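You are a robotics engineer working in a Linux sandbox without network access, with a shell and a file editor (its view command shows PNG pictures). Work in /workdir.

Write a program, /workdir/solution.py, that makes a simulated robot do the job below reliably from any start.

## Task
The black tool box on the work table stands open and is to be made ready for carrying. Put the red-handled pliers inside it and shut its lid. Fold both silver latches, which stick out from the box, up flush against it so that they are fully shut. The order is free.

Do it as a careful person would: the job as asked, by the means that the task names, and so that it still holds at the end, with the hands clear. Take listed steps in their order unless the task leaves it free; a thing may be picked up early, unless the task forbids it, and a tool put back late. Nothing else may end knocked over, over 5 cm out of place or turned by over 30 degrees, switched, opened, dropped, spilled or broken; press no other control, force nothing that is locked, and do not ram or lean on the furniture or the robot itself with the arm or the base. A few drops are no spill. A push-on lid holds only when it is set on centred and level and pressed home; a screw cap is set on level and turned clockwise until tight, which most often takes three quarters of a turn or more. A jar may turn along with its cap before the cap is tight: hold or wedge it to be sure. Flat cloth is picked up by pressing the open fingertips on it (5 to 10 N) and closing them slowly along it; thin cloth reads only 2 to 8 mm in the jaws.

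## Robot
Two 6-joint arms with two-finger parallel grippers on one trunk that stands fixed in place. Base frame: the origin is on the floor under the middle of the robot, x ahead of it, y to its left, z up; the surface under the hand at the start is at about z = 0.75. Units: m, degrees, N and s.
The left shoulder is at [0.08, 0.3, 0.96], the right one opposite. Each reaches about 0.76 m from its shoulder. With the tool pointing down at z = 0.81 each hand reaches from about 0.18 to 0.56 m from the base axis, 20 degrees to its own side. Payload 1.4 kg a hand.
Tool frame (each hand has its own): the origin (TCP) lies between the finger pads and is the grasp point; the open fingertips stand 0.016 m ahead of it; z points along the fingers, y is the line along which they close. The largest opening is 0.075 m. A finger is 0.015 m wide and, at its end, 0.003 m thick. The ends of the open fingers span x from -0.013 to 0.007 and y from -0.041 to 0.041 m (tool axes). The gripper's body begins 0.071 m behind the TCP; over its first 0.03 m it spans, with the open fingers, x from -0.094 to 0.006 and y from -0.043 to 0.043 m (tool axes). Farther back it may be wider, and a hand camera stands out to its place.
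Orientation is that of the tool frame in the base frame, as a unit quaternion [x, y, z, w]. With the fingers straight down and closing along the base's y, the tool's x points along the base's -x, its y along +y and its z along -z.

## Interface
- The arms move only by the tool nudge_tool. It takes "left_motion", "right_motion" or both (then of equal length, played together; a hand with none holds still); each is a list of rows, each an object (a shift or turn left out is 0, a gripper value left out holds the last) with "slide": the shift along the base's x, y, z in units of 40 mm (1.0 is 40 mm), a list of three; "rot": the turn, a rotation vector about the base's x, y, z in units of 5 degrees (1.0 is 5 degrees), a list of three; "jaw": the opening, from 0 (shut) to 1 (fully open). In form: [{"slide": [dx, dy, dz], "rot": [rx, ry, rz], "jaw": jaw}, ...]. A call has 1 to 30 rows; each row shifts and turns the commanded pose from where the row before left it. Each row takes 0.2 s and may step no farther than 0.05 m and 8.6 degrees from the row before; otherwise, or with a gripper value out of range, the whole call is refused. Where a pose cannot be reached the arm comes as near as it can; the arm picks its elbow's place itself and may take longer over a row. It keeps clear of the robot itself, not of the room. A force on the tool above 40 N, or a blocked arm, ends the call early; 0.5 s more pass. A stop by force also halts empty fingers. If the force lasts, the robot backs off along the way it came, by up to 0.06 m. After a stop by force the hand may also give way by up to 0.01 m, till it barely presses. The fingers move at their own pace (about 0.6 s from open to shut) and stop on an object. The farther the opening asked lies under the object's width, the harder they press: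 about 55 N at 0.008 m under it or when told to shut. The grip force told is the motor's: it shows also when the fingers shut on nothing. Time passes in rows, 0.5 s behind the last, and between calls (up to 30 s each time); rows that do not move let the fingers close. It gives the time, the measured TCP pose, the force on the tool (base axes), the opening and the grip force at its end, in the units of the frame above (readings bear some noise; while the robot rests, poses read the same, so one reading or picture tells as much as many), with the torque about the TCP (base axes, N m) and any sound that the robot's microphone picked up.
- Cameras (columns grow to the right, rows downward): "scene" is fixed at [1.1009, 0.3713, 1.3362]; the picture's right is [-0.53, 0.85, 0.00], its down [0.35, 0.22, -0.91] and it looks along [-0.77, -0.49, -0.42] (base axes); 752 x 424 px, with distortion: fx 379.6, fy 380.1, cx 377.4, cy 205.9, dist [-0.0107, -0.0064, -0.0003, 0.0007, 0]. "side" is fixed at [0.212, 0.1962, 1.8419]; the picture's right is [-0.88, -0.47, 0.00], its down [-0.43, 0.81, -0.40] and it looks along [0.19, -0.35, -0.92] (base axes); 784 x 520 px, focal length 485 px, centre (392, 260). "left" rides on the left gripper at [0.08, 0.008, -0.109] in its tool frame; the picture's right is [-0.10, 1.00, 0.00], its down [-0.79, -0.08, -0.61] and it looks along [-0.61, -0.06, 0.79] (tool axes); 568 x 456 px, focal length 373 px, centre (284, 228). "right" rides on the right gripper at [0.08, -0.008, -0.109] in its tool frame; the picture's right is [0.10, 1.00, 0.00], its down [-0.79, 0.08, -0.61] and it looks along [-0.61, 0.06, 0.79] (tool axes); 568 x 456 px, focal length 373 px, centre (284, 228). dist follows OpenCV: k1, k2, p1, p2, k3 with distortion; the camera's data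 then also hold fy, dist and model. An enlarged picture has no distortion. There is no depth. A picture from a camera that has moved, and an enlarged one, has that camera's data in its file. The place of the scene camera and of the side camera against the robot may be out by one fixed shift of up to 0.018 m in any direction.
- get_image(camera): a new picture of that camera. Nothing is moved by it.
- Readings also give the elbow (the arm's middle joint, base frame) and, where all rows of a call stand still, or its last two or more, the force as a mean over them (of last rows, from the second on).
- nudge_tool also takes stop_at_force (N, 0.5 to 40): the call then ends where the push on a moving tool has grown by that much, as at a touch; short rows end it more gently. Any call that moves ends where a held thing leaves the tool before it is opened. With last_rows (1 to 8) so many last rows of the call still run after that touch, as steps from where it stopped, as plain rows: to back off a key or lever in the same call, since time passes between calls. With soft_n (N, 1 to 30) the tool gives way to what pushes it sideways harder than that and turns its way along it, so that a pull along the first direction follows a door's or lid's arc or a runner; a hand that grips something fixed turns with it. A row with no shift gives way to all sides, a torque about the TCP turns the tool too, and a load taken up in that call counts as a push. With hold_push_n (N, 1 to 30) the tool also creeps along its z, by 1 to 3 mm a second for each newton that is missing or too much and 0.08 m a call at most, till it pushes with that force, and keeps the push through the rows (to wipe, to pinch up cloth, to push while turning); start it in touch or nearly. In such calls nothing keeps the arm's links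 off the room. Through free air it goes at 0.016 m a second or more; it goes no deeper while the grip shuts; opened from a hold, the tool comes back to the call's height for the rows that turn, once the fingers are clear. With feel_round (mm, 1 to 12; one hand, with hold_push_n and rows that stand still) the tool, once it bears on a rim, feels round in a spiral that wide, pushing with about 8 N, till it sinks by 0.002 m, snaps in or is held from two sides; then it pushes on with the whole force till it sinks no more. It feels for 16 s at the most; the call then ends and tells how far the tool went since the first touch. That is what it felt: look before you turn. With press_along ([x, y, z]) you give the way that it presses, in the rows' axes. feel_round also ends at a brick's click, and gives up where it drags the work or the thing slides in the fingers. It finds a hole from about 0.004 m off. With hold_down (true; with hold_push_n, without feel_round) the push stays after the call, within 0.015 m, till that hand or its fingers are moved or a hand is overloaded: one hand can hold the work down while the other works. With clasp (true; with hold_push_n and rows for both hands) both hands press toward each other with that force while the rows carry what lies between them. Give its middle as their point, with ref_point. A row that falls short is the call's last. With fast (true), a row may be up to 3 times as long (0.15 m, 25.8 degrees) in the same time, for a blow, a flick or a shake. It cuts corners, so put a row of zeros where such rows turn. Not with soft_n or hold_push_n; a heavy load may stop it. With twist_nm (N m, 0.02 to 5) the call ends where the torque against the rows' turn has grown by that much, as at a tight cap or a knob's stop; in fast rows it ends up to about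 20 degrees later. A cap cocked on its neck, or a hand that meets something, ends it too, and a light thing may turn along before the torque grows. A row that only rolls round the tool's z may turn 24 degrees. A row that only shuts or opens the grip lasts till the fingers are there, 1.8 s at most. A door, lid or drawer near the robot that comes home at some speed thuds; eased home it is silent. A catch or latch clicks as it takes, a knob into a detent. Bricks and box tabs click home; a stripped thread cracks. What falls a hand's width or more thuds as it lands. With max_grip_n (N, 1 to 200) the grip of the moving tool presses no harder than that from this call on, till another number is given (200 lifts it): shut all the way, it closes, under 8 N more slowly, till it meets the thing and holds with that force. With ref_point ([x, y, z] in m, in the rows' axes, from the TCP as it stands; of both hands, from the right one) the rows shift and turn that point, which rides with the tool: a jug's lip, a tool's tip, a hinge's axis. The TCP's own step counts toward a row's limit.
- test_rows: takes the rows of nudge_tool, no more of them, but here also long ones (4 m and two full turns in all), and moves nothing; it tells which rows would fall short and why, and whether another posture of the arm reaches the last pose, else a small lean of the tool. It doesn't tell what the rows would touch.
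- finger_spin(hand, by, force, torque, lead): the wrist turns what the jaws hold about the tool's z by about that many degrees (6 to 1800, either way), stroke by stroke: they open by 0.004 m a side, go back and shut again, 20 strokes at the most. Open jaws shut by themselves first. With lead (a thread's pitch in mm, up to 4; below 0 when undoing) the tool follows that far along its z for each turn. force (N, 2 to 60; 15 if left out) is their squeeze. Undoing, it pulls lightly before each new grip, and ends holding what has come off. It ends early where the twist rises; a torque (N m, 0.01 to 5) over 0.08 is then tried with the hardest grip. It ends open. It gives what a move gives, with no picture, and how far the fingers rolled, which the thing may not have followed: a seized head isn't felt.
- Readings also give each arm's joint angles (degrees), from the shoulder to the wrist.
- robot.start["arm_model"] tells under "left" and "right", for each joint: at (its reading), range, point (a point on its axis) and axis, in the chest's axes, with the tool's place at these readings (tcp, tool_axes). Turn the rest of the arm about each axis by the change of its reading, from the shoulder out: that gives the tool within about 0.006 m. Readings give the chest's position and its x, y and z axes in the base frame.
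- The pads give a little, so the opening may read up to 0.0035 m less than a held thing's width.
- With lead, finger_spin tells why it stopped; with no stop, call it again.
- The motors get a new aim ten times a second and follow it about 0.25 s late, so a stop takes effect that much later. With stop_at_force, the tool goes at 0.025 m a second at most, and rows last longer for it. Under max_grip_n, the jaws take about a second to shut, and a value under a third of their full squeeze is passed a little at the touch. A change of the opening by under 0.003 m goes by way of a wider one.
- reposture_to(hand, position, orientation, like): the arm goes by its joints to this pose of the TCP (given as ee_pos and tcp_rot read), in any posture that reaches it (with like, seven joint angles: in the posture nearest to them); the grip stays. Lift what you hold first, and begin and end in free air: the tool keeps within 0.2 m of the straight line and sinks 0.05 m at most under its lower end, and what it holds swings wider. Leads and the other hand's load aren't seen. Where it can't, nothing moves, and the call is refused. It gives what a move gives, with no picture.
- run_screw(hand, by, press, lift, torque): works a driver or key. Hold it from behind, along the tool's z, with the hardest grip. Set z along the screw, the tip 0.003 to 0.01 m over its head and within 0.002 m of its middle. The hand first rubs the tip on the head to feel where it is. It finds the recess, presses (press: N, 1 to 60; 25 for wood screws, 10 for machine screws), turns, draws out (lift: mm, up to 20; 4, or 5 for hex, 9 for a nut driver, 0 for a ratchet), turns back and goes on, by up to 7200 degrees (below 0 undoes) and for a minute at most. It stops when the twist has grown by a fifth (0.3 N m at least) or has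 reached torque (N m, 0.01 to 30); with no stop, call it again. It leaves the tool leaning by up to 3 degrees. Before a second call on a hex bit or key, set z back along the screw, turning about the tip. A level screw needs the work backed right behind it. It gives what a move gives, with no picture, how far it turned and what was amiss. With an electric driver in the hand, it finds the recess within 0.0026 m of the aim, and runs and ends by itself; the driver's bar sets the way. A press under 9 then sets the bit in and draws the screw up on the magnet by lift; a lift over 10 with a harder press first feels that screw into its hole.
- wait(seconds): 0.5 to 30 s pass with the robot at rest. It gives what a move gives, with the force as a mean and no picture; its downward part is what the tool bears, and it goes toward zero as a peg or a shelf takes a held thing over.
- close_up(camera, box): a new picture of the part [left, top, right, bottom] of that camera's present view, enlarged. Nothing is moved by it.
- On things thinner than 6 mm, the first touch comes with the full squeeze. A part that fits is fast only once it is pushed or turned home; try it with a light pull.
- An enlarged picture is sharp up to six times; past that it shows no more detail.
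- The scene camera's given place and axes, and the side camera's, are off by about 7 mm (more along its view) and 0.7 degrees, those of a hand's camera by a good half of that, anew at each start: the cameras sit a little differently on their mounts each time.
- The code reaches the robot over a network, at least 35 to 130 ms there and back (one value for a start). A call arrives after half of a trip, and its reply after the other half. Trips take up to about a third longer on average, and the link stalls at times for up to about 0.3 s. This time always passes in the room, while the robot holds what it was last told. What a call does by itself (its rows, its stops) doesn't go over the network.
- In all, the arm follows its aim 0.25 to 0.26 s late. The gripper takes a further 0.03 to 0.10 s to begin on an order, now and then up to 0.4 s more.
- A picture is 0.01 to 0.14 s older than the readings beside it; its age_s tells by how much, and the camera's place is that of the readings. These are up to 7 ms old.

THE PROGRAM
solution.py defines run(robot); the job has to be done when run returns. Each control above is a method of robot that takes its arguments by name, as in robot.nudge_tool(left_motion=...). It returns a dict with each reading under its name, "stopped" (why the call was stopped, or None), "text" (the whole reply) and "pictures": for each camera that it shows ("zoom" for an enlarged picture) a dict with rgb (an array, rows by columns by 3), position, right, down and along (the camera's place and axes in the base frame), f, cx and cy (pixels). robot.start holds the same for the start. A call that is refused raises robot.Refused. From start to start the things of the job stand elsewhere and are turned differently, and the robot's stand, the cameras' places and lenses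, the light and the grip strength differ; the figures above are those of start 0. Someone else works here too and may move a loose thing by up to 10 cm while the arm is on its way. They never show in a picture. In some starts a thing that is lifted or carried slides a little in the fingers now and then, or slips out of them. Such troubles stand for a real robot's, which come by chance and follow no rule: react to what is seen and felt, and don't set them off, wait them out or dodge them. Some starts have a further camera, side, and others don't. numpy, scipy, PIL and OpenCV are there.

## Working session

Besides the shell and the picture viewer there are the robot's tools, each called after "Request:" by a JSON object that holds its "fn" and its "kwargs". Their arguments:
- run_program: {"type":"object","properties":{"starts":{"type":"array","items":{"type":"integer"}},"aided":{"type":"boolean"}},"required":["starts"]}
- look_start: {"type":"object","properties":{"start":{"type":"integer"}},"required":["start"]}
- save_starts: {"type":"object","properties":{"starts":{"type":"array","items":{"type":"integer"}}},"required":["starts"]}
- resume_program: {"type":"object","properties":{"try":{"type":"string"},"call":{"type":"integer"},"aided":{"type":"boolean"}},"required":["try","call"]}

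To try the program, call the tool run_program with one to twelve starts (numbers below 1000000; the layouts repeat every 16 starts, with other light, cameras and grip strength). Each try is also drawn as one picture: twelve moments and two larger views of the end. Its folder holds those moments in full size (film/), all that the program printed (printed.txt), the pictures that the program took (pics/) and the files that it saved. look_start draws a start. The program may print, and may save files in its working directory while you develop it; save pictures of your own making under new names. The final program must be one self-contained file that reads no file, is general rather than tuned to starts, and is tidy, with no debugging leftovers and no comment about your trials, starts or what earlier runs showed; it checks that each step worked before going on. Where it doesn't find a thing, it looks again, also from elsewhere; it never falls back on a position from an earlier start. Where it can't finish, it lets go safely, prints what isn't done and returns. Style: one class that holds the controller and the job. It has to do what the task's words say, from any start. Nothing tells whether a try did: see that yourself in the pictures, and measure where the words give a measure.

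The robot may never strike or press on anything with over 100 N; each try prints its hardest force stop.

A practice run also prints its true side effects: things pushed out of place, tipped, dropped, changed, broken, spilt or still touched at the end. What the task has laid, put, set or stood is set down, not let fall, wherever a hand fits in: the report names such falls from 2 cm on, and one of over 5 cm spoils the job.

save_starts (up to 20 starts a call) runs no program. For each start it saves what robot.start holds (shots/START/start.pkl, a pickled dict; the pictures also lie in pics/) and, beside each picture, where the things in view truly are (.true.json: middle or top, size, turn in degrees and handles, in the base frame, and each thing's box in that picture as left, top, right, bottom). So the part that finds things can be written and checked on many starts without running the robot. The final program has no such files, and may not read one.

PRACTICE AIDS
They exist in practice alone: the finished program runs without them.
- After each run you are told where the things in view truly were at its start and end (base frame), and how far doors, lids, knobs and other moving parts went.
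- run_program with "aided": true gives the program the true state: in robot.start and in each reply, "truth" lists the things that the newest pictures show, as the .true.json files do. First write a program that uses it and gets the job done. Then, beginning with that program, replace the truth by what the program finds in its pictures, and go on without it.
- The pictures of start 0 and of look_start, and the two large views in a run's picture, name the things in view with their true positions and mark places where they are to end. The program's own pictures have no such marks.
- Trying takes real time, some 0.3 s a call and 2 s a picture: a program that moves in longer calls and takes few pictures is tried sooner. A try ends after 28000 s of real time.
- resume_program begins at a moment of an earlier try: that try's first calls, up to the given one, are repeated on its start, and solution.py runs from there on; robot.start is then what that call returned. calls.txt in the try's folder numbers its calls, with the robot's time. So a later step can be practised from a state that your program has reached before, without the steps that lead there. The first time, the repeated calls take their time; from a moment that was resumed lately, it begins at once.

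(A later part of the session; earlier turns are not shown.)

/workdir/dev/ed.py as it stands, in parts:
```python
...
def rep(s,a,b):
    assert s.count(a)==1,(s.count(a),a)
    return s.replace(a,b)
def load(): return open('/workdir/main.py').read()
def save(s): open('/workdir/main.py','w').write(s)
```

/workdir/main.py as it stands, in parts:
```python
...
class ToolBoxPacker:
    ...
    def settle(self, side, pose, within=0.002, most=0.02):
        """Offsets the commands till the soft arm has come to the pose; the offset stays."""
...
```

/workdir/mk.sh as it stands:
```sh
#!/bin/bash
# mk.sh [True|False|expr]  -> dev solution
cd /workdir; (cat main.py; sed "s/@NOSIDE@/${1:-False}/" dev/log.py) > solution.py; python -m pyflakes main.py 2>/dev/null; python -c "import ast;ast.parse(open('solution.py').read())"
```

```bash
cd /workdir && sed -n 1,580p main.py
```

```text
"""Puts the pliers into the tool box, eases its lid shut and folds up both latches.

The box is found by fitting a model of its edges to the pictures. Every fit also tells how far
that camera and its arm are out, so the hands are aimed by where they truly are. Each step picks
the best of many tool paths by reach and clearance, and is checked before the next one begins.
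Units are metres and degrees; joint angles and the estimator's state are in radians.
"""
from typing import NamedTuple

import cv2
import numpy as np
from numpy.linalg import inv, norm
from scipy.ndimage import map_coordinates
from scipy.optimize import minimize
from scipy.spatial.transform import Rotation

X, Y, Z = range(3)
SIDES = ("left", "right")

# The box. Its frame lies in the middle of its floor: x toward the hinge, y along it, z up.
DEPTH, LENGTH, WALL = 0.1025, 0.2, 0.003  # half depth, half length, wall
BOTTOM, RIM, LID_TOP = -0.004, 0.1185, 0.1745
HINGE = (0.108, 0.0, 0.1195)
LATCH_PIVOTS = ((-0.1085, 0.11, 0.091), (-0.1085, -0.11, 0.091))
LATCH_PLATE = ((-0.0115, -0.021, -0.002), (-0.0085, 0.021, 0.052))  # from its pivot, when shut
BODY, LID, LEFT_LATCH, RIGHT_LATCH = range(4)
PART_NAMES = ("body", "lid", "left latch", "right latch")
WIDE_OPEN = (0.0, 105.0, 100.0, 100.0)
HANDOVER = 60.0  # a lid that is out of reach is drawn to this angle by one hand, for the other to take
# The fingertips' track (x, z): down in front of a latch, in under it, up, home, and away again.
LATCH_TRACK = ((-0.2, 0.16), (-0.19, 0.05), (-0.14, 0.05), (-0.142, 0.11), (-0.137, 0.126), (-0.117, 0.123), (-0.18, 0.16))

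# The pliers. Their frame lies in the pivot, x toward the jaws; the lines (x, y) are those of the left half.
HANDLE = ((-0.125, 0.0205), (-0.105, 0.021), (-0.087, 0.021), (-0.067, 0.019), (-0.047, 0.0168), (-0.036, 0.015))
STEEL = ((-0.026, 0.0125), (-0.01, 0.007), (0.0, 0.0), (0.016, -0.006), (0.036, -0.004))
PLIERS_BALANCE = -0.052  # where they are carried
PLIERS_MIDDLE = 0.009  # above what they lie on
DANGLING = ((0, 0, -0.045), (0, 0, -0.085))  # from the tool, should they swing down in the fingers
HELD = 0.046  # the jaws' opening across both handles
PITCHES = (-30, -15, 0, 15, 30)  # of the tool along the pliers

# The robot.
TABLE = 0.75
CLUTTER = 0.09  # the hands travel higher than this above the table
OBSTACLE = (0.05, 0.12, CLUTTER / 2)  # the half size given to a thing that a hand has met there
BUMP = 12.0  # newtons; more than the joints' friction shows on the way down
OPEN, PINCH = 0.075, 0.038  # openings of the jaws
UPPER_ARM, FOREARM, FOREARM_CRANK, WRIST = 0.264, 0.2522, 0.2402, 0.074
TOOL_LENGTH, TOOL_CRANK = 0.1663, 0.044
TRUNK = (((-0.06, -0.44, 0.8), (0.17, 0.44, 0.87)), ((-0.05, -0.04, 0.87), (0.04, 0.04, 1.6)))
DOWN = np.diag([-1.0, 1.0, -1.0, 1.0])
FINGERTIP = np.array([(1, 0, 0, 0.003), (0, 1, 0, 0), (0, 0, 1, -0.016), (0, 0, 0, 1)])  # the tool, from its tips
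# Balls (x, y, z, radius) in the tool's frame; a finger's y counts from its pad outward.
FINGER_BALLS = np.array([
    (-0.005, 0.001, 0.010, 0.007), (-0.007, 0.003, -0.004, 0.011), (-0.005, 0.006, -0.022, 0.012),
    (-0.025, 0.005, -0.022, 0.011), (-0.008, 0.012, -0.044, 0.016), (-0.035, 0.012, -0.044, 0.016),
    (-0.060, 0.012, -0.050, 0.014), (-0.082, 0.012, -0.060, 0.013), (-0.008, 0.017, -0.065, 0.016),
    (-0.045, 0.017, -0.065, 0.016)])
HAND_BALLS = np.array(
    [(x, y, -0.075, 0.017) for x in (-0.008, -0.044, -0.08) for y in (-0.034, -0.011, 0.011, 0.034)]
    + [(-0.044, 0, z, 0.033) for z in (-0.1, -0.135, -0.17)] + [(-0.08, 0, -0.095, 0.02)]
    + [(x, 0, -0.12, 0.012) for x in (0.0, 0.025, 0.05)] + [(0.086, 0, -0.117, 0.025)])


def other(side):
    return "left" if side == "right" else "right"


def turn(axis, degrees):
    """Turns about a frame's own axis, as 4 x 4 matrices."""
    angle = np.radians(degrees)
    pose = np.zeros(np.shape(angle) + (4, 4)) + np.eye(4)
    i, j = (axis + 1) % 3, (axis + 2) % 3
    pose[..., i, i] = pose[..., j, j] = np.cos(angle)
    pose[..., j, i], pose[..., i, j] = np.sin(angle), -np.sin(angle)
    return pose


def shift(x=0.0, y=0.0, z=0.0):
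    """Shifts, as 4 x 4 matrices."""
    offset = np.stack(np.broadcast_arrays(x, y, z), -1)
    pose = np.zeros(offset.shape[:-1] + (4, 4)) + np.eye(4)
    pose[..., :3, 3] = offset
    return pose


def to_pose(vector):
    """The pose for a shift and a rotation vector."""
    vector = np.asarray(vector, float)
    pose = shift(vector[..., 0], vector[..., 1], vector[..., 2])
    pose[..., :3, :3] = Rotation.from_rotvec(vector[..., 3:]).as_matrix()
    return pose


def to_vector(pose):
    """The shift and the rotation vector of a pose."""
    return np.r_[pose[:3, 3], Rotation.from_matrix(pose[:3, :3]).as_rotvec()]


def place(pose, points):
    """Points (n, 3) of a frame in the frame that holds it."""
    return np.asarray(points) @ np.swapaxes(pose[..., :3, :3], -1, -2) + pose[..., None, :3, 3]


def grid(*values):
    """All combinations of the values, each as a column."""
    return [axis.reshape(-1, 1) for axis in np.meshgrid(*(np.asarray(v, float) for v in values))]


def distances(points, frame, half):
    """From points to a cuboid; below zero inside it."""
    beyond = abs((points - frame[:3, 3]) @ frame[:3, :3]) - half
    return norm(np.maximum(beyond, 0), axis=-1) + np.minimum(beyond.max(-1), 0)


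def leaning(heading, tilt, lean=0.0):
    """The tool with its fingers down, tilted forward by tilt and sideways by lean."""
    return turn(Z, heading) @ turn(X, lean) @ turn(Y, -np.asarray(tilt)) @ DOWN


def best_of(plans):
    """The plan with the highest merit, or None."""
    return max(filter(None, plans), key=lambda plan: plan[0], default=None)


class Pliers(NamedTuple):
    """Where the pliers are and how far they are spread; how well they matched, and how much of them showed."""

    pose: np.ndarray
    spread: float = 0.0
    score: float = 0.0
    shown: float = 0.0

    def points(self, half=HANDLE + STEEL):
        """Points (x, y) of the left half and their twins on the right, in the frame that holds the pliers."""
        left = np.c_[half, np.zeros(len(half))] @ turn(Z, self.spread / 2)[:3, :3]
        return place(self.pose, np.vstack([left, left * (1, -1, 1)]))

    def width(self, along):
        """Across both halves, at that place along them."""
        x, y = np.transpose(HANDLE + STEEL)
        return 2 * (np.interp(along, x, abs(y)) + abs(along) * np.tan(np.radians(self.spread / 2))) + 0.012

    def moved(self, change):
        return self._replace(pose=change @ self.pose)

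    @property
    def middle(self):
        return place(self.pose, [(PLIERS_BALANCE, 0, 0)])[0]

    @property
    def likely(self):
        return self.score > 0.56 and self.shown > 0.2

    @property
    def sure(self):
        return self.score > 0.68 and self.shown > 0.85


class ToolBoxPacker:
    """The controller and the job. A step that cannot go on raises RuntimeError."""

    ROWS = {"box": 0, "left arm": 1, "right arm": 2, "left": 3, "right": 4, "scene": 5, "side": 6}

    def __init__(self, robot):
        self.robot = robot
        self.reading = start = robot.start
        self.rng = np.random.default_rng(0)
        self.fixed_cameras = [name for name in ("side", "scene") if name in start["pictures"]]
        self.shoulder, self.joint_sign, self.joint_range = {}, {}, {}
        for side in SIDES:
            model = start["arm_model"][side]
            points, axes = np.array(model["point"]) + start["chest position"], np.array(model["axis"])
            self.shoulder[side] = np.r_[points[0, :2], points[1, 2]]
            self.joint_sign[side] = np.sign([axes[0, Z], 1, 1, 1, -axes[5, X], -axes[6, Z]])
            self.joint_range[side] = np.sort([self.joints_from(side, end) for end in np.transpose(model["range"])], 0)
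        self.aim = {side: self.read_pose(side) for side in SIDES}
        self.trim = {side: np.zeros(3) for side in SIDES}
        self.jaw = {side: OPEN for side in SIDES}
        self.adrift = set()  # the hands whose commanded pose is known only roughly since a stop
        self.load = {side: None for side in SIDES}  # the pliers, in the frame of the tool that holds them
        self.pliers = None  # where they were last known to lie
        self.obstacles = []  # the frames of things met beside them; x points into each
        self.way_up = None  # the path on which they were lifted
        self.drawn = {}  # for a hand that holds the lid, the path on which it has drawn it
        self.ease = {}  # each hand's merit in setting them down, by PITCHES
        self.lenses = {side: dict(start["pictures"][side]) for side in SIDES}
        self.lens_mounts = {side: inv(self.aim[side]) @ self.given_pose(self.lenses[side]) for side in SIDES}

        # The estimator: the box's pose, each arm's joint errors and each camera's mounting error.
        self.state = np.zeros((len(self.ROWS), 6))
        self.state[0, Z] = TABLE + 0.01
        arm = np.radians([1.0, 1.0, 1.5, 2.0, 2.0, 4.0])
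        hand_camera = np.r_[0.002, 0.002, 0.003, np.radians([0.4] * 3)]
        fixed_camera = np.r_[0.01, 0.01, 0.013, np.radians([0.6] * 3)]
        box = np.r_[1.0, 1.0, 0.015, np.radians([2.0, 2.0, 180.0])]
        self.covariance = np.diag(np.r_[box, arm, arm, hand_camera, hand_camera, fixed_camera, fixed_camera] ** 2)
        self.last_look = {side: self.read_joints(side) for side in SIDES}
        self.box_found = False
        self.angles = np.array(WIDE_OPEN)
        self.build_box_model()

    # ------------------------------------------------------------------ kinematics

    def joints_from(self, side, degrees):
        """Heading, shoulder, elbow, wrist pitch, wrist swing and roll from the seven readings."""
        return np.radians(np.delete(degrees, 2) - [0, 0, 0, 0, 90, 0]) * self.joint_sign[side]

    def read_joints(self, side):
        return self.joints_from(side, self.reading[side + "_joint angles"])

    def read_pose(self, side):
        pose = shift(*self.reading[side + "_ee_pos"])
        pose[:3, :3] = Rotation.from_quat(self.reading[side + "_tcp_rot"]).as_matrix()
        return pose

    def joint_errors(self, side):
        return self.state[self.ROWS[side + " arm"]]

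    def joints(self, side):
        """The joints' true angles."""
        return self.inverse(side, self.read_pose(side))[0] + self.joint_errors(side)

    def tool(self, side):
        """The tool's true pose."""
        return self.forward(side, self.joints(side))

    def links(self, side, joints):
        """The frames of the upper arm, the forearm, the wrist and the tool; z runs along each."""
        q = np.moveaxis(np.degrees(joints), -1, 0)
        crank = np.degrees(FOREARM_CRANK)
        upper = shift(*self.shoulder[side]) @ turn(Z, q[0]) @ shift(x=0.02) @ turn(Y, q[1])
        fore = upper @ shift(z=UPPER_ARM) @ turn(Y, q[2] - crank)
        wrist = fore @ shift(z=FOREARM) @ turn(Y, q[3] + crank)
        tool = wrist @ shift(z=WRIST) @ turn(X, q[4]) @ turn(Z, q[5]) @ shift(TOOL_CRANK, 0, TOOL_LENGTH)
        return upper, fore, wrist, tool

    def forward(self, side, joints):
        return self.links(side, joints)[-1]

    def inverse(self, side, pose):
        """The joint angles for tool poses, and the degrees left to the nearest joint limit."""
        x, z = pose[..., :3, X], pose[..., :3, Z]
        centre = pose[..., :3, 3] - TOOL_LENGTH * z - TOOL_CRANK * x - self.shoulder[side]
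        heading = np.arctan2(centre[..., Y], centre[..., X])
        cos, sin = np.cos(heading), np.sin(heading)
        swing = np.arcsin(np.clip(z[..., X] * sin - z[..., Y] * cos, -1, 1))
        pitch = (np.arctan2(z[..., X] * cos + z[..., Y] * sin, z[..., Z]) + 0.6) % (2 * np.pi) - 0.6
        out = np.hypot(centre[..., X], centre[..., Y]) - 0.02 - WRIST * np.sin(pitch)
        up = centre[..., Z] - WRIST * np.cos(pitch)
        bend = np.arccos(np.clip((out**2 + up**2 - UPPER_ARM**2 - FOREARM**2) / (2 * UPPER_ARM * FOREARM), -1, 1))
        shoulder = np.arctan2(out, up) - np.arctan2(FOREARM * np.sin(bend), UPPER_ARM + FOREARM * np.cos(bend))
        elbow = bend + FOREARM_CRANK
        unrolled = np.stack([np.cos(pitch) * cos, np.cos(pitch) * sin, -np.sin(pitch)], -1)
        roll = np.arctan2((x * np.cross(z, unrolled)).sum(-1), (x * unrolled).sum(-1))
        joints = np.stack([heading, shoulder, elbow, pitch - shoulder - elbow, swing, roll], -1)
        return joints, self.joint_room(side, joints)

    def joint_room(self, side, joints):
        """Degrees to the nearest limit, by the true and by the read angles; a straight elbow is one."""
        low, high = self.joint_range[side]
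        errors = self.joint_errors(side)
        room = np.minimum(joints - low - np.maximum(errors, 0), high - joints + np.minimum(errors, 0)).min(-1)
        return np.degrees(np.minimum(room, joints[..., 2] - FOREARM_CRANK - np.radians(14)))

    # ------------------------------------------------------------------ the box and the room

    def build_box_model(self):
        """Sets up the box's solids and points along its edges, each in the frame of the shut box."""
        solids, edges = [], []
        for part, closed, rim in ((BODY, BOTTOM, RIM), (LID, LID_TOP, RIM + 0.001)):
            inner = closed + (-BOTTOM if part == BODY else -WALL)
            name = PART_NAMES[part]
            solids.append((part, "floor" if part == BODY else name, (-DEPTH, -LENGTH, closed), (DEPTH, LENGTH, inner)))
            for s in (-1, 1):
                solids.append((part, name, (s * DEPTH, -LENGTH, closed), (s * (DEPTH - WALL), LENGTH, rim)))
                solids.append((part, "lid side" if part == LID else name,
                               (-DEPTH, s * LENGTH, closed), (DEPTH, s * (LENGTH - WALL), rim)))
            for inset, far in ((0.0, closed), (WALL, inner)):
                corners = np.array([(-1, -1), (-1, 1), (1, 1), (1, -1)]) * (DEPTH - inset, LENGTH - inset)
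                for a, b in zip(corners, np.roll(corners, 1, 0)):
                    edges += [(part, (*a, rim), (*b, rim)), (part, (*a, far), (*b, far)), (part, (*a, rim), (*a, far))]
        solids.append((LID, "handle", (-0.008, -0.075, LID_TOP + 0.022), (0.008, 0.075, LID_TOP + 0.038)))
        for part, pivot in zip((LEFT_LATCH, RIGHT_LATCH), LATCH_PIVOTS):
            low, high = np.add(LATCH_PLATE, pivot)
            solids.append((part, PART_NAMES[part], low, high))
            x = (low[X] + high[X]) / 2
            corners = [(x, low[Y], low[Z]), (x, low[Y], high[Z]), (x, high[Y], high[Z]), (x, high[Y], low[Z])]
            edges += [(part, a, b) for a, b in zip(corners, corners[1:])]
        self.solid_part, self.solid_name, low, high = (np.array(column) for column in zip(*solids))
        self.solid_frame, self.solid_half = shift(*((low + high) / 2).T), abs(high - low) / 2
        starts, steps, parts, numbers = [], [], [], []
        for number, (part, a, b) in enumerate(edges):
            count = int(norm(np.subtract(b, a)) / (0.014 if part <= LID else 0.006))
< truncated lines 295-314 >
...[:, :3, 3]
        return points, np.einsum("nij,nj->ni", poses[:, :3, :3], self.edge_step)

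    @staticmethod
    def box_from(vector):
        x, y, z, roll, pitch, yaw = np.moveaxis(vector, -1, 0)
        return shift(x, y, z) @ turn(Z, np.degrees(yaw)) @ turn(Y, np.degrees(pitch)) @ turn(X, np.degrees(roll))

    @property
    def box(self):
        return self.box_from(self.state[0])

    @property
    def table(self):
        """The table's height: that of the box's lower end."""
        if not self.box_found:
            return TABLE
        return place(self.box, [(0, -LENGTH, BOTTOM), (0, LENGTH, BOTTOM)])[:, Z].min()

    def solids(self, angles=None, box=None, floor=0.0):
        """The frames, half sizes and names of all that is in the way, with the table raised by floor."""
        low, high = np.transpose(TRUNK + (((-2, -2, 0), (2, 2, self.table + floor)),), (1, 0, 2))
        frames, halves, names = shift(*((low + high) / 2).T), (high - low) / 2, np.array(["trunk", "trunk", "table"])
        for frame in self.obstacles:
            frames, halves, names = np.vstack([frames, [frame]]), np.vstack([halves, OBSTACLE]), np.r_[names, ["obstacle"]]
        if box is None and not self.box_found:
            return frames, halves, names
        parts = self.part_poses(self.angles if angles is None else angles)[self.solid_part]
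        placed = (self.box if box is None else box) @ parts @ self.solid_frame
        return np.vstack([frames, placed]), np.vstack([halves, self.solid_half]), np.r_[names, self.solid_name]

    def balls(self, side, joints, jaw):
        """Balls that cover an arm: those of the fingers, the hand, the forearm and the upper arm."""
        upper, fore, wrist, tool = self.links(side, joints)
        finger = FINGER_BALLS + (0, jaw / 2, 0, 0)
        groups = (
            (tool, np.vstack([finger, finger * (1, -1, 1, 1)])),
            (tool, HAND_BALLS),
            (wrist, np.array([(0, 0, 0, 0.044), (-0.04, 0, WRIST, 0.04), (-0.068, 0, WRIST, 0.04)])),
            (fore, np.array([(-0.055 * (1 - s), 0, s * FOREARM, 0.038) for s in (0.2, 0.4, 0.6, 0.8)])),
            (upper, np.array([(0, 0, s * UPPER_ARM, 0.045) for s in (-0.15, 0, 0.2, 0.4, 0.6, 0.8, 1)])))
        return [(place(frame, balls[:, :3]), balls[:, 3]) for frame, balls in groups]

    def arm_balls(self, side):
        centres, radii = zip(*self.balls(side, self.joints(side), self.reading[side + "_grip_width"]))
        return np.vstack(centres), np.concatenate(radii)

    def clearance(self, side, joints, jaw, solids, touch=(), load=None):
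        """The least distance of the arm from the solids, from itself and from the other arm.

        The fingers and the pliers in them (load) may touch the solids named in touch.
        """
        frames, halves, names = solids
        fingers, hand, wrist, fore, upper = self.balls(side, joints, jaw)
        soft = [fingers]
        if load is not None:
            tool = self.forward(side, joints)
            points = np.concatenate([place(tool, load.points()), tool[..., None, :3, 3] + DANGLING], -2)
            soft.append((points, np.full(points.shape[-2], 0.014)))
        other_arm = self.arm_balls(other(side))
        least = np.full(joints.shape[:-1], np.inf)
        for groups, skipped in ((soft, touch), ([hand, wrist, fore], ())):
            centres = np.concatenate([group[0] for group in groups], -2)
            radii = np.concatenate([group[1] for group in groups])
            for frame, half, name in zip(frames, halves, names):
                if name not in skipped:
                    least = np.minimum(least, (distances(centres, frame, half) - radii).min(-1))
        pairs = [(group, upper) for group in (*soft, hand)] + [(group, other_arm) for group in (*soft, hand, wrist, fore)]
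        for (a, radii_a), (b, radii_b) in pairs:
            squares = (a**2).sum(-1)[..., None] + (b**2).sum(-1)[..., None, :] - 2 * a @ np.swapaxes(b, -1, -2)
            least = np.minimum(least, (np.sqrt(np.maximum(squares, 0)) - radii_a[:, None] - radii_b).min((-1, -2)))
        return least

    # ------------------------------------------------------------------ moving

    def move(self, side, poses, jaws=None, pace=0.03):
        """Takes the tool through true poses in straight lines, pace metres a row at most."""
        poses = np.reshape(poses, (-1, 4, 4))
        jaws = np.broadcast_to(self.jaw[side] if jaws is None else jaws, len(poses))
        goals = shift(*self.trim[side]) @ self.forward(side, self.inverse(side, poses)[0] - self.joint_errors(side))
        rows = []
        for goal, jaw in zip(goals, jaws):
            slide = goal[:3, 3] - self.aim[side][:3, 3]
            rotation = np.degrees(to_vector(goal @ inv(self.aim[side]))[3:])
            count = int(max(norm(slide) / pace, norm(rotation) / min(7.0, 400 * pace))) + 1
            rows += [{"slide": (slide / count / 0.04).tolist(), "rot": (rotation / count / 5).tolist(),
                      "jaw": float(np.clip(jaw / OPEN, 0, 1))}] * count
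            self.aim[side], self.jaw[side] = goal, jaw
        for first in range(0, len(rows), 30):
            self.play(side, rows[first:first + 30], final=first + 30 >= len(rows))

    def play(self, side, rows, final=True, **options):
        """Sends one call. If it is stopped, the commanded pose starts anew from about where the tool is.

        An outstretched arm that merely hangs below the end of its move is reported as blocked; that is no mishap.
        """
        try:
            self.reading = self.robot.nudge_tool(**{side + "_motion": rows}, **options)
            trouble = self.reading["stopped"] or ("out of reach" in self.reading["text"] and "a pose is out of reach")
        except self.robot.Refused as refusal:
            trouble = f"a move was refused ({refusal})"
        if trouble:
            sagging = (final and "blocked" in trouble and f"row {len(rows)} " in trouble
                       and self.read_pose(side)[Z, 3] < self.aim[side][Z, 3] and norm(self.reading[side + "_force"]) < BUMP)
            self.aim[side], self.trim[side] = self.read_pose(side), np.zeros(3)
            self.adrift.add(side)
            if not sagging:
                raise RuntimeError(f"{side} hand: {trouble}")

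    def restate_aim(self, side):
        """Commands the aim outright, in free air, so that the next rows count from a known pose."""
        aim = self.aim[side]
        try:
            self.reading = self.robot.reposture_to(
                hand=side, position=aim[:3, 3].tolist(), orientation=Rotation.from_matrix(aim[:3, :3]).as_quat().tolist(),
                like=self.reading[side + "_joint angles"])
        except self.robot.Refused:
            return
        if self.reading["stopped"]:
            self.aim[side] = self.read_pose(side)
        else:
            self.adrift.remove(side)

    def grip(self, side, opening, force=200):
        """Opens or shuts the fingers and returns the width that they reach."""
        self.jaw[side] = opening
        self.play(side, [{"jaw": float(opening / OPEN)}] * 4, max_grip_n=force)
        return self.reading[side + "_grip_width"]

    def release(self, side):
        self.grip(side, min(OPEN, self.reading[side + "_grip_width"] + 0.018))

    def miss(self, side, pose):
        """From the tool to where it should be."""
        return pose[:3, 3] - self.tool(side)[:3, 3]

    def settle(self, side, pose, within=0.002, most=0.02):
        """Offsets the commands till the soft arm has come to the pose; the offset stays."""
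        for _ in range(4):
            miss = self.miss(side, pose)
            if norm(miss) < within:
                return
            self.trim[side] = self.trim[side] + 0.8 * miss
            self.trim[side] *= min(1.0, most / norm(self.trim[side]))
            self.move(side, pose, pace=0.01)

    def sink(self, side, pose):
        """Goes down to the pose in short steps; False if the hand comes to bear on something first."""
        way = self.miss(side, pose)
        for rest in np.linspace(1, 0, int(norm(way) / 0.014) + 2)[1:]:
            self.move(side, shift(*(-rest * way)) @ pose, pace=0.015)
            if self.reading[side + "_force"][Z] > BUMP:
                return False
        return True

    def touch_down(self, side, pose, depth, give):
        """Lowers the command from the pose, by depth at most, till the tool bears hard or has stood still for give of it."""
        lowest, moving = self.tool(side)[Z, 3], 0.0
        for sunk in np.arange(0.004, depth, 0.004):
            if self.reading[side + "_force"][Z] > BUMP:
                return
            self.move(side, shift(z=-sunk) @ pose, pace=0.01)
            if self.tool(side)[Z, 3] < lowest - 0.0015:
                lowest, moving = self.tool(side)[Z, 3], sunk
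            elif sunk - moving > give:
                return

    def travel(self, side, pose, jaw=None, pace=0.04):
        """Goes through free air, above the things on the table, by way of other postures if need be."""
        jaw = self.jaw[side] if jaw is None else jaw
        ends = np.array([self.joints(side), self.inverse(side, pose)[0]])

        def clearances(joints):
            return np.stack([self.clearance(side, joints, max(jaw, self.jaw[side]), self.solids(floor=floor), load=self.load[side])
                             for floor in (0.0, CLUTTER)], -1)

        end_gaps, thirds = clearances(ends), np.linspace(*ends, 4)
        for spread, count in ((0, 1), (8, 40), (16, 80), (30, 160), (45, 320), (25, 640)):
            corners = np.tile(thirds, (count, 1, 1))
            scatter = self.rng.normal(size=(count, 1, 6)) + 0.5 * self.rng.normal(size=(count, 2, 6))
            corners[:, 1:3] += np.radians(spread) * scatter * (0.7, 1, 1, 1, 0.7, 0.7)
            corners = corners[(self.joint_room(side, corners[:, 1:3]) > (5 if spread else 0)).all(1)]
            routes = np.concatenate([np.linspace(corners[:, k], corners[:, k + 1], 9, axis=1)[:, 1:]
                                     for k in range(3)], 1)
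            away = norm(routes[:, :, None, :4] - ends[:, :4], axis=-1, keepdims=True)
            needed = np.minimum((end_gaps + 0.04 * away).min(2), 0.035) - 0.004
            gaps = clearances(routes)
            cost = norm(np.diff(corners, axis=1), axis=-1).sum(1) + 100 * np.maximum(0.05 - gaps, 0).mean((1, 2))
            cost[(gaps < needed).any((1, 2))] = np.inf
            if np.isfinite(cost).any():
                best = corners[np.argmin(cost)]
                steps = [np.linspace(a, b, int(abs(b - a).max() / np.radians(5)) + 2)[1:] for a, b in zip(best, best[1:])]
                self.trim[side] = np.zeros(3)
                self.move(side, self.forward(side, np.vstack(steps)), jaw, pace)
                if side in self.adrift and self.load[side] is None:
                    self.restate_aim(side)
                return
        raise RuntimeError(f"{side} hand: no clear way through the air")

    @property
    def free_hands(self):
        return [side for side in SIDES if side not in self.drawn]

    def rest_pose(self, side):
        """Close to the shoulder and off to the hand's own side."""
        heading = 35 if side == "left" else -35
        return shift(*self.shoulder[side]) @ turn(Z, heading) @ shift(0.27, 0, 0.05) @ leaning(0, 15)

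    def park(self, side):
        if side in self.free_hands and norm(self.miss(side, self.rest_pose(side))) > 0.02:
            self.travel(side, self.rest_pose(side))

    def back_off(self, side):
        """Draws the hand out of a tight place in short straight moves."""
        self.trim[side] = np.zeros(3)
        ways = np.array(grid(*[(-1, 0, 1)] * 3))[..., 0].T
        for _ in range(6):
            tool, joints = self.tool(side), self.joints(side)
            free = self.clearance(side, joints, self.jaw[side], self.solids(floor=CLUTTER), load=self.load[side])
            if free > 0.015:
                return
            steps = np.vstack([ways[ways.any(1) & (ways[:, Z] >= 0)], -tool[:3, Z]])
            steps = steps / norm(steps, axis=1)[:, None]
            reach = steps[:, None] * np.linspace(0.01, 0.04, 4)[:, None]
            paths = shift(*np.moveaxis(reach, -1, 0)) @ tool
            joints, room = self.inverse(side, paths)
            gaps = self.clearance(side, joints, self.jaw[side], self.solids(), load=self.load[side])
            merit = np.minimum(gaps, 0.03).mean(1) + 0.006 * (steps[:, Z] - steps @ tool[:3, Z]) - (room.min(1) < 1)
            self.move(side, paths[np.argmax(merit)], pace=0.012)

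    def search(self, build, bounds, sides=SIDES, jaw=OPEN, touch=(), angles=None, load=None, least=0.004):
        """Seeks the tool path with the most joint room and clearance for its cost: (merit, side, path) or None.

        build turns columns of values within bounds into paths and their costs.
        touch (as a list) and angles may differ from one pose of the paths to the next.
        """
        low, high = np.transpose(bounds)
        plans = []
        for side in sides:
            values = self.rng.uniform(low, high, (15000, len(low)))
            for spread in (0.14, 0.08, 0.05, 0.03, 0.015, 0):
                paths, cost = build(*values.T[..., None])
                joints, room = self.inverse(side, paths)
                outward = np.degrees(joints[..., 0].mean(1)) * (1 if side == "left" else -1)
                room = np.min([room.min(1), 60 - outward, 55 - np.degrees(abs(np.diff(joints, axis=1)).max((1, 2)))], 0)
                kept = np.argsort(-np.minimum(room, 6), kind="stable")[:1200]
                kept = kept[room[kept] > -10]
                if not len(kept):
                    break
                values, paths, cost, joints, room = values[kept], paths[kept], cost[kept, 0], joints[kept], room[kept]
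                gap = np.min([self.clearance(side, joints[:, k], jaw, self.solids(None if angles is None else angles[k]),
                                             touch[k] if isinstance(touch, list) else touch, load)
                              for k in range(paths.shape[1])], 0)
                merit = (np.minimum(room, 14) / 14 - 0.3 * np.maximum(5 - room, 0) - cost
                         + 75 * np.minimum(gap, 0.02) - 200 * np.maximum(least + 0.002 - gap, 0))
                order = np.argsort(-merit)
                plans += [(merit[i], side, paths[i]) for i in order[(room[order] > 4) & (gap[order] > least)][:1]]
                best = values[order[:16]]
                scatter = spread * (high - low) * self.rng.normal(size=(400, len(low))) * self.rng.uniform(0.3, 1.3, (400, 1))
                values = np.vstack([best, np.clip(np.resize(best, scatter.shape) + scatter, low, high)])
        return best_of(plans)

    # ------------------------------------------------------------------ pictures

    @staticmethod
    def given_pose(picture):
        pose = shift(*picture["position"])
```

```bash
cd /workdir && sed -n 1275,1487p main.py
```

```text
    # ------------------------------------------------------------------ shutting the lid

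    def lid_stages(self, angles):
        """The angles of all parts while the lid goes through these."""
        return np.where(np.arange(4) == LID, np.array(angles)[:, None], self.angles)

    def plan_lowering(self, angle, sides):
        """The best way to take the lid's edge between the open fingers and lower it: (merit, side, path) or None."""
        spots = np.array([(-0.055, LENGTH, -90), (-0.075, LENGTH, -90)] + [(-DEPTH, y, 0) for y in (0.165, 0.055, -0.055, -0.165)]
                         + [(-0.075, -LENGTH, 90), (-0.055, -LENGTH, 90)])
        share, half = np.r_[0, np.linspace(0, 1, 11), 1, 1], (LID_TOP - HINGE[Z]) / 2
        overlap = np.interp(angle * (1 - share), (0, 20, WIDE_OPEN[LID]), (0.028, 0.04, 0.045))
        before, after = np.r_[overlap[0] + 0.033, np.zeros(13)], np.r_[np.zeros(12), 0.04, 0.075]

        def build(spot, first_skew, last_skew, first_dip, last_dip, flip):
            x, y, facing = np.moveaxis(spots[spot.astype(int)], -1, 0)
            skew, dip = first_skew + share * (last_skew - first_skew), first_dip + share * (last_dip - first_dip)
            slope = np.radians(dip)
            deep = overlap + OPEN / 2 * abs(np.sin(slope))
            under = -half * np.cos(slope)
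            over = np.maximum(np.tan(slope), 0) * (deep + half * np.sin(slope)) - under
            centre = np.where(share < 0.85, (under + over) / 2, under + OPEN / 2)
            angles = angle + share * (np.degrees(0.009 / (HINGE[X] - x)) - angle)
            paths = (self.box @ self.part_pose(LID, angles) @ shift(x, y, HINGE[Z] + half) @ turn(Z, facing + skew)
                     @ shift(-after) @ turn(Y, 90 + dip) @ shift(-centre, 0, deep - before)
                     @ turn(Z, 90 * np.sign(flip)) @ FINGERTIP)
            return paths, 0.006 * (abs(first_skew) + abs(last_skew)) + 0.015 * (abs(first_dip) + last_dip) + 5 * (x + DEPTH)

        bounds = ((0, len(spots) - 0.01), (-35, 35), (-35, 35), (-25, 15), (0, 20), (-1, 1))
        touch = [()] + [("lid", "lid side")] * 9 + [("lid", "lid side", "body")] * 4
        return self.search(build, bounds, sides, touch=touch, angles=self.lid_stages(angle + share * (3 - angle)))

    def plan_drawing(self, angle):
        """The best way to pinch a side wall of the lid and draw it to the other hand: (merit, side, path) or None."""
        share = np.r_[0, np.linspace(0, 1, 6), 1]
        angles = angle + share * (HANDOVER - angle)

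        def build(end, x, first_dip, last_dip, flip):
            paths = (self.box @ self.part_pose(LID, angles) @ shift(x, np.sign(end) * (LENGTH - WALL / 2), HINGE[Z])
                     @ turn(Y, first_dip + share * (last_dip - first_dip)) @ shift(z=np.r_[-0.025, np.full(6, 0.026), -0.04])
                     @ turn(Z, 180 * (flip > 0)) @ FINGERTIP)
            return paths, 0.01 * abs(first_dip) + 0.015 * abs(last_dip - first_dip) + 8 * (x + DEPTH)

        bounds = ((-1, 1), (-0.075, -0.01), (-30, 30), (-30, 40), (-1, 1))
        sides = [side for side in SIDES if self.plan_lowering(HANDOVER, [other(side)])]
        return self.search(build, bounds, sides, PINCH, ("lid side",), self.lid_stages(angles))

    def aim_at_box(self, side, path):
        """Looks at the box from near the path's start and moves the path by what that has shown."""
        box = self.box
        self.park(other(side))
        self.sight_box(side, path[0])
        change = inv(box) @ self.box
        if norm(change[:3, 3]) > 0.025 or change[X, X] < 0.997:
            raise RuntimeError("the box is not where it was")
        return self.box @ inv(box) @ path

    def shut_lid(self):
        """One go at the lid; True once it is seen to be shut."""
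        angle = self.angles[LID]
        if angle < 2.5:
            return True
        lowering = self.plan_lowering(angle, self.free_hands)
        awkward = not (lowering and lowering[0] > 1.5 or self.drawn) and angle > HANDOVER + 15
        drawing = self.plan_drawing(angle) if awkward else None
        if not (lowering or drawing):
            raise RuntimeError("no hand can get at the lid")
        _, side, path = drawing or lowering
        path = self.aim_at_box(side, path)
        if abs(self.angles[LID] - angle) < 3:
            self.travel(side, path[0], PINCH if drawing else OPEN)
            self.settle(side, path[0])
            self.move(side, path[1], pace=0.012)
            (self.draw_lid if drawing else self.lower_lid)(side, path)
        return False

    def draw_lid(self, side, path):
        """Pinches the lid's wall, lightly so that it can pivot between the pads, draws it over and keeps holding it."""
        if self.grip(side, 0.0, force=12) < WALL / 2:
            raise RuntimeError("the lid's wall was not caught")
        self.move(side, path[2:-1], pace=0.008)
        self.drawn[side], self.angles[LID] = path, HANDOVER
        self.box_may_have_slid(0.004)
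        self.find_box(lid_moved=True)

    def leave_lid(self, side, put_back=False):
        """Lets go of the drawn lid: where it is, or after putting it back where it stood open."""
        path = self.drawn.pop(side)
        if put_back and self.reading[side + "_grip_width"] > WALL / 2:
            path = path[::-1]
            self.move(side, path[2:-1], pace=0.008)
            self.angles[LID] = WIDE_OPEN[LID]
        self.grip(side, PINCH)
        self.move(side, path[-1], pace=0.012)
        self.back_off(side)
        self.park(side)

    def lower_lid(self, side, path):
        """Lowers the lid, whose edge is between the open fingers, and slides them out from under it."""
        if self.drawn:
            self.leave_lid(other(side))
        self.trim[side] = np.zeros(3)
        self.move(side, path[2:8], pace=0.012)
        self.move(side, path[8:-2], pace=0.006)
        self.angles[LID] = 0.0
        self.move(side, path[-2:], pace=0.004)
        self.box_may_have_slid(0.004)
        self.find_box(lid_moved=True)
        self.check_part(side, LID)

    def check_part(self, side, part):
        """Measures how far the lid or a latch stands open, with that hand's camera and the fixed ones."""
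        self.back_off(side)
        pictures = [self.sight_box(side)] + [self.take_picture(camera) for camera in self.fixed_cameras]
        self.angles[part] = self.measure_angle(part, pictures)[0]

    # ------------------------------------------------------------------ folding the latches

    def plan_folding(self, part):
        """The best hand and way for the shut fingers to get under a latch and wipe it up."""
        x, z = np.transpose(LATCH_TRACK)
        track = self.box @ shift(x, LATCH_PIVOTS[part - LEFT_LATCH][Y], z)

        def build(heading, tilt, roll):
            cost = 0.012 * abs(heading) + 0.025 * abs(tilt - 72) + 0.012 * abs(abs(roll) - 90)
            return track @ leaning(heading, tilt) @ turn(Z, roll) @ FINGERTIP, cost

        plan = self.search(build, ((-60, 60), (48, 85), (-125, 125)), jaw=0.0, touch=(PART_NAMES[part],))
        if not plan:
            raise RuntimeError(f"no hand can get at the {PART_NAMES[part]}")
        return plan[1:]

    def fold_latch(self, part):
        """One go at a latch; True once it is seen to be shut."""
        side, path = self.plan_folding(part)
        path = self.aim_at_box(side, path)
        self.travel(side, path[0], 0.0)
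        self.move(side, path[1], pace=0.02)
        self.settle(side, path[1])
        self.move(side, path[2:-2], pace=0.008)
        self.settle(side, path[-3], within=0.004, most=0.012)
        for share in np.linspace(0, 1.3, 7)[1:]:
            if "heard: click" in self.reading["text"]:
                break
            self.move(side, shift(*(share * (path[-2] - path[-3])[:3, 3])) @ path[-3], pace=0.005)
        self.angles[part] = 0.0
        self.move(side, path[-1], pace=0.015)
        self.box_may_have_slid(0.003)
        self.check_part(side, part)
        return self.angles[part] < 10

    # ------------------------------------------------------------------ the job

    def get_ready(self):
        for side in SIDES:
            if self.tool(side)[Z, 3] < TABLE + 0.18:
                self.move(side, shift(-0.06, 0, 0.09) @ self.tool(side))
            self.park(side)
        self.find_box()
        return True

    def draw_back(self, put_down=False):
        """Takes the hands clear. Held pliers stay in the hand, or else are put down where they came from."""
        for side in [*self.free_hands, *self.drawn]:
            try:
                if side in self.drawn:
                    self.leave_lid(side, put_back=True)
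                if not self.holds(side) and self.jaw[side] == 0:
                    self.release(side)
                self.back_off(side)
                if self.holds(side) and put_down:
                    self.travel(side, self.way_up[-1], pace=0.025)
                    self.move(side, self.way_up[::-1], pace=0.015)
                    self.let_go(side, self.way_up[0])
                    self.back_off(side)
                if not self.holds(side):
                    self.park(side)
            except RuntimeError as trouble:
                print(f"While drawing back: {trouble}.")

    def achieve(self, step, *arguments):
        """Repeats a step till it has worked; after a mishap the hands draw clear and the box is looked at anew."""
        mishap = False
        for _ in range(9):
            try:
                if mishap and self.box_found:
                    self.draw_back()
                    self.box_may_have_slid(0.005)
                    self.find_box(lid_moved=True)
                mishap = False
                if step(*arguments):
                    return True
            except RuntimeError as trouble:
                print(f"Trying again: {trouble}.")
                mishap = True
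        return False

    def run(self):
        stowed = self.achieve(self.get_ready) and self.achieve(self.stow_pliers)
        shut = stowed and self.achieve(self.shut_lid)
        done = {"the pliers are not in the box": stowed, "the lid is not shut": shut}
        for part in (RIGHT_LATCH, LEFT_LATCH):
            done[f"the {PART_NAMES[part]} is not shut"] = shut and self.achieve(self.fold_latch, part)
        self.draw_back(put_down=True)
        if all(done.values()):
            print("Done: the pliers are in the box, and its lid and both latches are shut.")
        else:
            print("Not done: " + "; ".join(lack for lack, met in done.items() if not met) + ".")


def run(robot):
    ToolBoxPacker(robot).run()
```

```bash
cd /workdir && cat dev/t24.py; cat dev/log.py; cat dev/ed.py; export OMP_NUM_THREADS=1 OPENBLAS_NUM_THREADS=1; python dev/t24.py 020 | cut -c1-400 | head -60
```

```text
import re,glob,sys
for f in sorted(glob.glob('/workdir/runs/'+(sys.argv[1] if len(sys.argv)>1 else '0[12]?')+'_*/log.txt')):
    L=open(f).read().split('\n')
    for i,l in enumerate(L):
        if l.startswith('fold_latch'):
            part='L' if '2' in l else 'R';rows=[];on=False;s=''
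            for m in L[i+1:]:
                if 'check_part' in m or m.startswith('fold_latch'): break
                if 'search' in m and not s: s=m.strip()[7:]
                if re.match(r'\s*[lr] t\d',m) and ' w 0.0 ' in m and '| lid' in m and len(m)-len(m.lstrip())<=4: rows.append(m)
            out=[]
            for r in rows:
                t=[float(x) for x in re.search(r'tip \[([^\]]*)\]',r).group(1).split()]
                if t[2]<0.145 and t[2]>0.08 and t[0]>-0.16: out.append(f"{t[0]*1000:.0f},{t[2]*1000:.0f}:{float(re.search(part+r' (-?[0-9.]+)',r.split('|')[1]).group(1)):.0f}"+('*' if 'click' in r else ''))
            if rows: print(f[14:26].strip('/l'),part,rows[0].strip()[0],' '.join(out))


# ---- development logging
import pickle, time, traceback
NO_SIDE = @NOSIDE@
_log = open('log.txt', 'w')
def L(*a): print(*a, file=_log, flush=True)
np.set_printoptions(suppress=True, precision=3, linewidth=200)
class Dev(ToolBoxPacker):
    shots = []; depth = 0; truth = {}
    def note(self, r):
        for x in r.get('truth', []): self.truth[x['name'] if 'top' not in x else 'floor'] = x
    def tr(self):
        t = self.truth
        if not t: return ''
        return f"lid {t['tool box lid']['now']} L {t['left catch']['now']} R {t['right catch']['now']} box {t['tool box']['centre']} pl {t.get('pliers',{}).get('centre')} {t.get('pliers',{}).get('yaw')} tilt {t.get('pliers',{}).get('tilt')}"
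    def play(self, side, rows, **o):
        aim = self.aim[side]
        try: super().play(side, rows, **o)
        finally:
            r = self.reading; self.note(r); d = to_vector(inv(shift(*aim[:3, 3])) @ self.read_pose(side) @ inv(inv(shift(*aim[:3, 3])) @ aim))
            tip = (inv(self.box) @ self.tool(side) @ inv(FINGERTIP))[:3, 3]
            extra = [l for l in r['text'].split('\n') if 'heard' in l or 'reach' in l]
            L('  ' * self.depth + f"{side[0]} t{r['time_s']} n{len(rows)} tip {tip} err {np.round(d[:3]*1000)} {np.round(np.degrees(d[3:]),1)} trim {np.round(self.trim[side]*1000)} F {r[side+'_force']} T {r[side+'_ft_torque']} w {r[side+'_grip_width']}", r['stopped'] or '', extra or '', '|', self.tr())
    def take_picture(self, camera):
        p = super().take_picture(camera)
        keep = {k: getattr(self, k) for k in ('state', 'covariance', 'angles', 'box_found', 'pliers', 'load', 'jaw', 'last_look', 'obstacles')}
        keep['pliers'] = self.pliers and tuple(self.pliers); keep['load'] = {k: v and tuple(v) for k, v in self.load.items()}
        keep['reading'] = {k: v for k, v in self.reading.items() if k != 'pictures'}
        self.shots.append(pickle.dumps((camera, {k: v for k, v in p.items() if k not in ('rgb', 'light')}, cv2.imencode('.png', p['rgb'])[1], keep, self.truth)))
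        L('  ' * self.depth + f'picture #{len(self.shots)-1} {camera}')
        return p
    def observe(self, picture, anywhere=False):
        f = super().observe(picture, anywhere)
        L('  ' * self.depth + f"observe {picture['name']} {anywhere}", f and f"q {f['fitted'].sum()/f['expected'].sum():.2f} n {f['expected'].round()} ang {f['angles'].round(1)}", 'box', self.state[0, :3], np.degrees(self.state[0, 3:]).round(1), np.degrees(self.joint_errors(picture['name'])).round(1) if picture['name'] in SIDES else '')
        return f
    def spot_pliers(self, picture, near=None, raised=0.0):
        m = super().spot_pliers(picture, near, raised)
        L('  ' * self.depth + f"spot {picture['name']} score {m.score:.2f} shown {m.shown:.2f} at {m.middle} {np.degrees(np.arctan2(m.pose[1,0],m.pose[0,0])):.1f} spread {m.spread:.0f} raised {raised:.3f}")
        return m
    def measure_angle(self, part, pictures):
        m = super().measure_angle(part, pictures)
        L('  ' * self.depth + f"angle {PART_NAMES[part]} {m[0]} {m[1].round().astype(int).tolist()}")
        return m
    def search(self, *a, **k):
        p = super().search(*a, **k)
        L('  ' * self.depth + 'search', p and (round(float(p[0]), 2), p[1], np.degrees(self.inverse(p[1], p[2][[0, -1]])[0]).round().tolist()))
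        return p
def _wrap(name):
    inner = getattr(ToolBoxPacker, name)
    def outer(self, *a, **k):
        L('  ' * self.depth + name, [x for x in a if isinstance(x, (str, int))]); self.depth += 1
        try: return inner(self, *a, **k)
        except RuntimeError as e: L('  ' * self.depth + '!!', e); raise
        finally: self.depth -= 1
    setattr(Dev, name, outer)
for _n in 'restate_aim sink note_obstacle travel back_off settle touch_down find_box sight_box find_pliers inspect_pliers pick_up seize tug lift_out aim_at_box set_down let_go stow_pliers shut_lid draw_lid leave_lid lower_lid fold_latch check_part draw_back'.split():
    if hasattr(ToolBoxPacker, _n): _wrap(_n)
def run(robot):
    if NO_SIDE: robot.start['pictures'].pop('side', None)
    j = Dev(robot); j.note(robot.start)
    try: j.run()
    except Exception: L(traceback.format_exc()); print(traceback.format_exc()[-600:])
    pickle.dump(({k: v for k, v in robot.start.items()}, j.shots), open('shots.pkl', 'wb'))
    print('t', j.reading['time_s'], 'cpu', round(time.process_time()))
import re
def method(s,name,new):
    """replace method `name` (with decorators) by text new"""
    m=re.search(r'(    @\w+\n)*    def '+name+r'\(.*?(?=\n    @|\n    def |\n    # ---|\n\ndef )',s,re.S)
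    assert m,name
    return s[:m.start()]+(new.strip('\n')+'\n' if new else '')+s[m.end()+(0 if new else 1):]
def rep(s,a,b):
    assert s.count(a)==1,(s.count(a),a)
    return s.replace(a,b)
def load(): return open('/workdir/main.py').read()
def save(s): open('/workdir/main.py','w').write(s)
020_start210 R l -141,118:43 -138,124:36 -133,127:29 -128,130:22 -123,132:16 -119,131:10 -115,130:0*
020_start210 L l -140,113:49 -136,123:38 -133,126:32 -128,129:25 -124,131:21 -120,134:14 -114,135:0*
020_start216 R l -140,115:41 -137,126:41 -132,131:41 -127,135:41 -123,133:41 -117,133:41 -113,132:41 -109,132:41
020_start216 R l -140,115:38 -137,128:36 -131,133:36 -126,136:36 -123,135:36 -118,134:36 -114,133:36 -110,133:36
020_start216 R l -140,119:36 -137,125:36 -131,129:36 -126,133:36 -122,132:36 -118,132:36 -113,131:36 -109,131:36
020_start216 R l -139,119:36 -138,123:34 -135,126:30 -130,129:24 -125,130:18 -120,132:12 -115,130:0*
020_start216 L l -138,111:50 -137,125:43 -132,131:43 -128,134:43 -124,137:43 -119,139:43 -114,137:43 -110,137:43
020_start216 L l -139,112:43 -136,124:41 -133,127:37 -128,132:29 -124,135:23 -120,137:18 -115,139:11 -110,134:0*
020_start217 R l -139,118:27 -138,124:22 -133,128:14 -127,132:0*
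020_start217 L l -140,115:44 -138,121:38 -137,125:35 -132,129:28 -129,132:22 -124,136:16 -118,138:0*
020_start218 R l -140,118:27 -137,125:20 -133,127:14 -127,132:0*
020_start218 L l -138,115:40 -138,124:33 -133,127:27 -129,130:21 -123,134:14 -119,134:0*
020_start219 R l -139,120:31 -138,124:26 -133,128:19 -128,130:13 -124,129:0*
020_start219 L l -139,117:41 -137,124:34 -133,126:29 -129,129:22 -125,131:17 -120,131:9 -116,130:0*
```

```bash
cd /workdir/dev && cp ../main.py main_v18.py && cat > e19.py <<'EOF'
from ed import *
s=load()
s=rep(s,'''LATCH_TRACK = ((-0.2, 0.16), (-0.19, 0.05), (-0.14, 0.05), (-0.142, 0.11), (-0.137, 0.126), (-0.117, 0.123), (-0.18, 0.16))''',
'''LATCH_TRACK = ((-0.2, 0.16), (-0.19, 0.05), (-0.135, 0.05), (-0.135, 0.105), (-0.129, 0.121), (-0.113, 0.121), (-0.18, 0.16))''')
s=rep(s,'''        self.settle(side, path[-3], within=0.004, most=0.012)
        for share in np.linspace(0, 1.3, 7)[1:]:
''','''        for share in np.linspace(0, 1.75, 8)[1:]:
''')
save(s)
EOF
python e19.py && cd .. && ./mk.sh False
```

```text
(no output)
```

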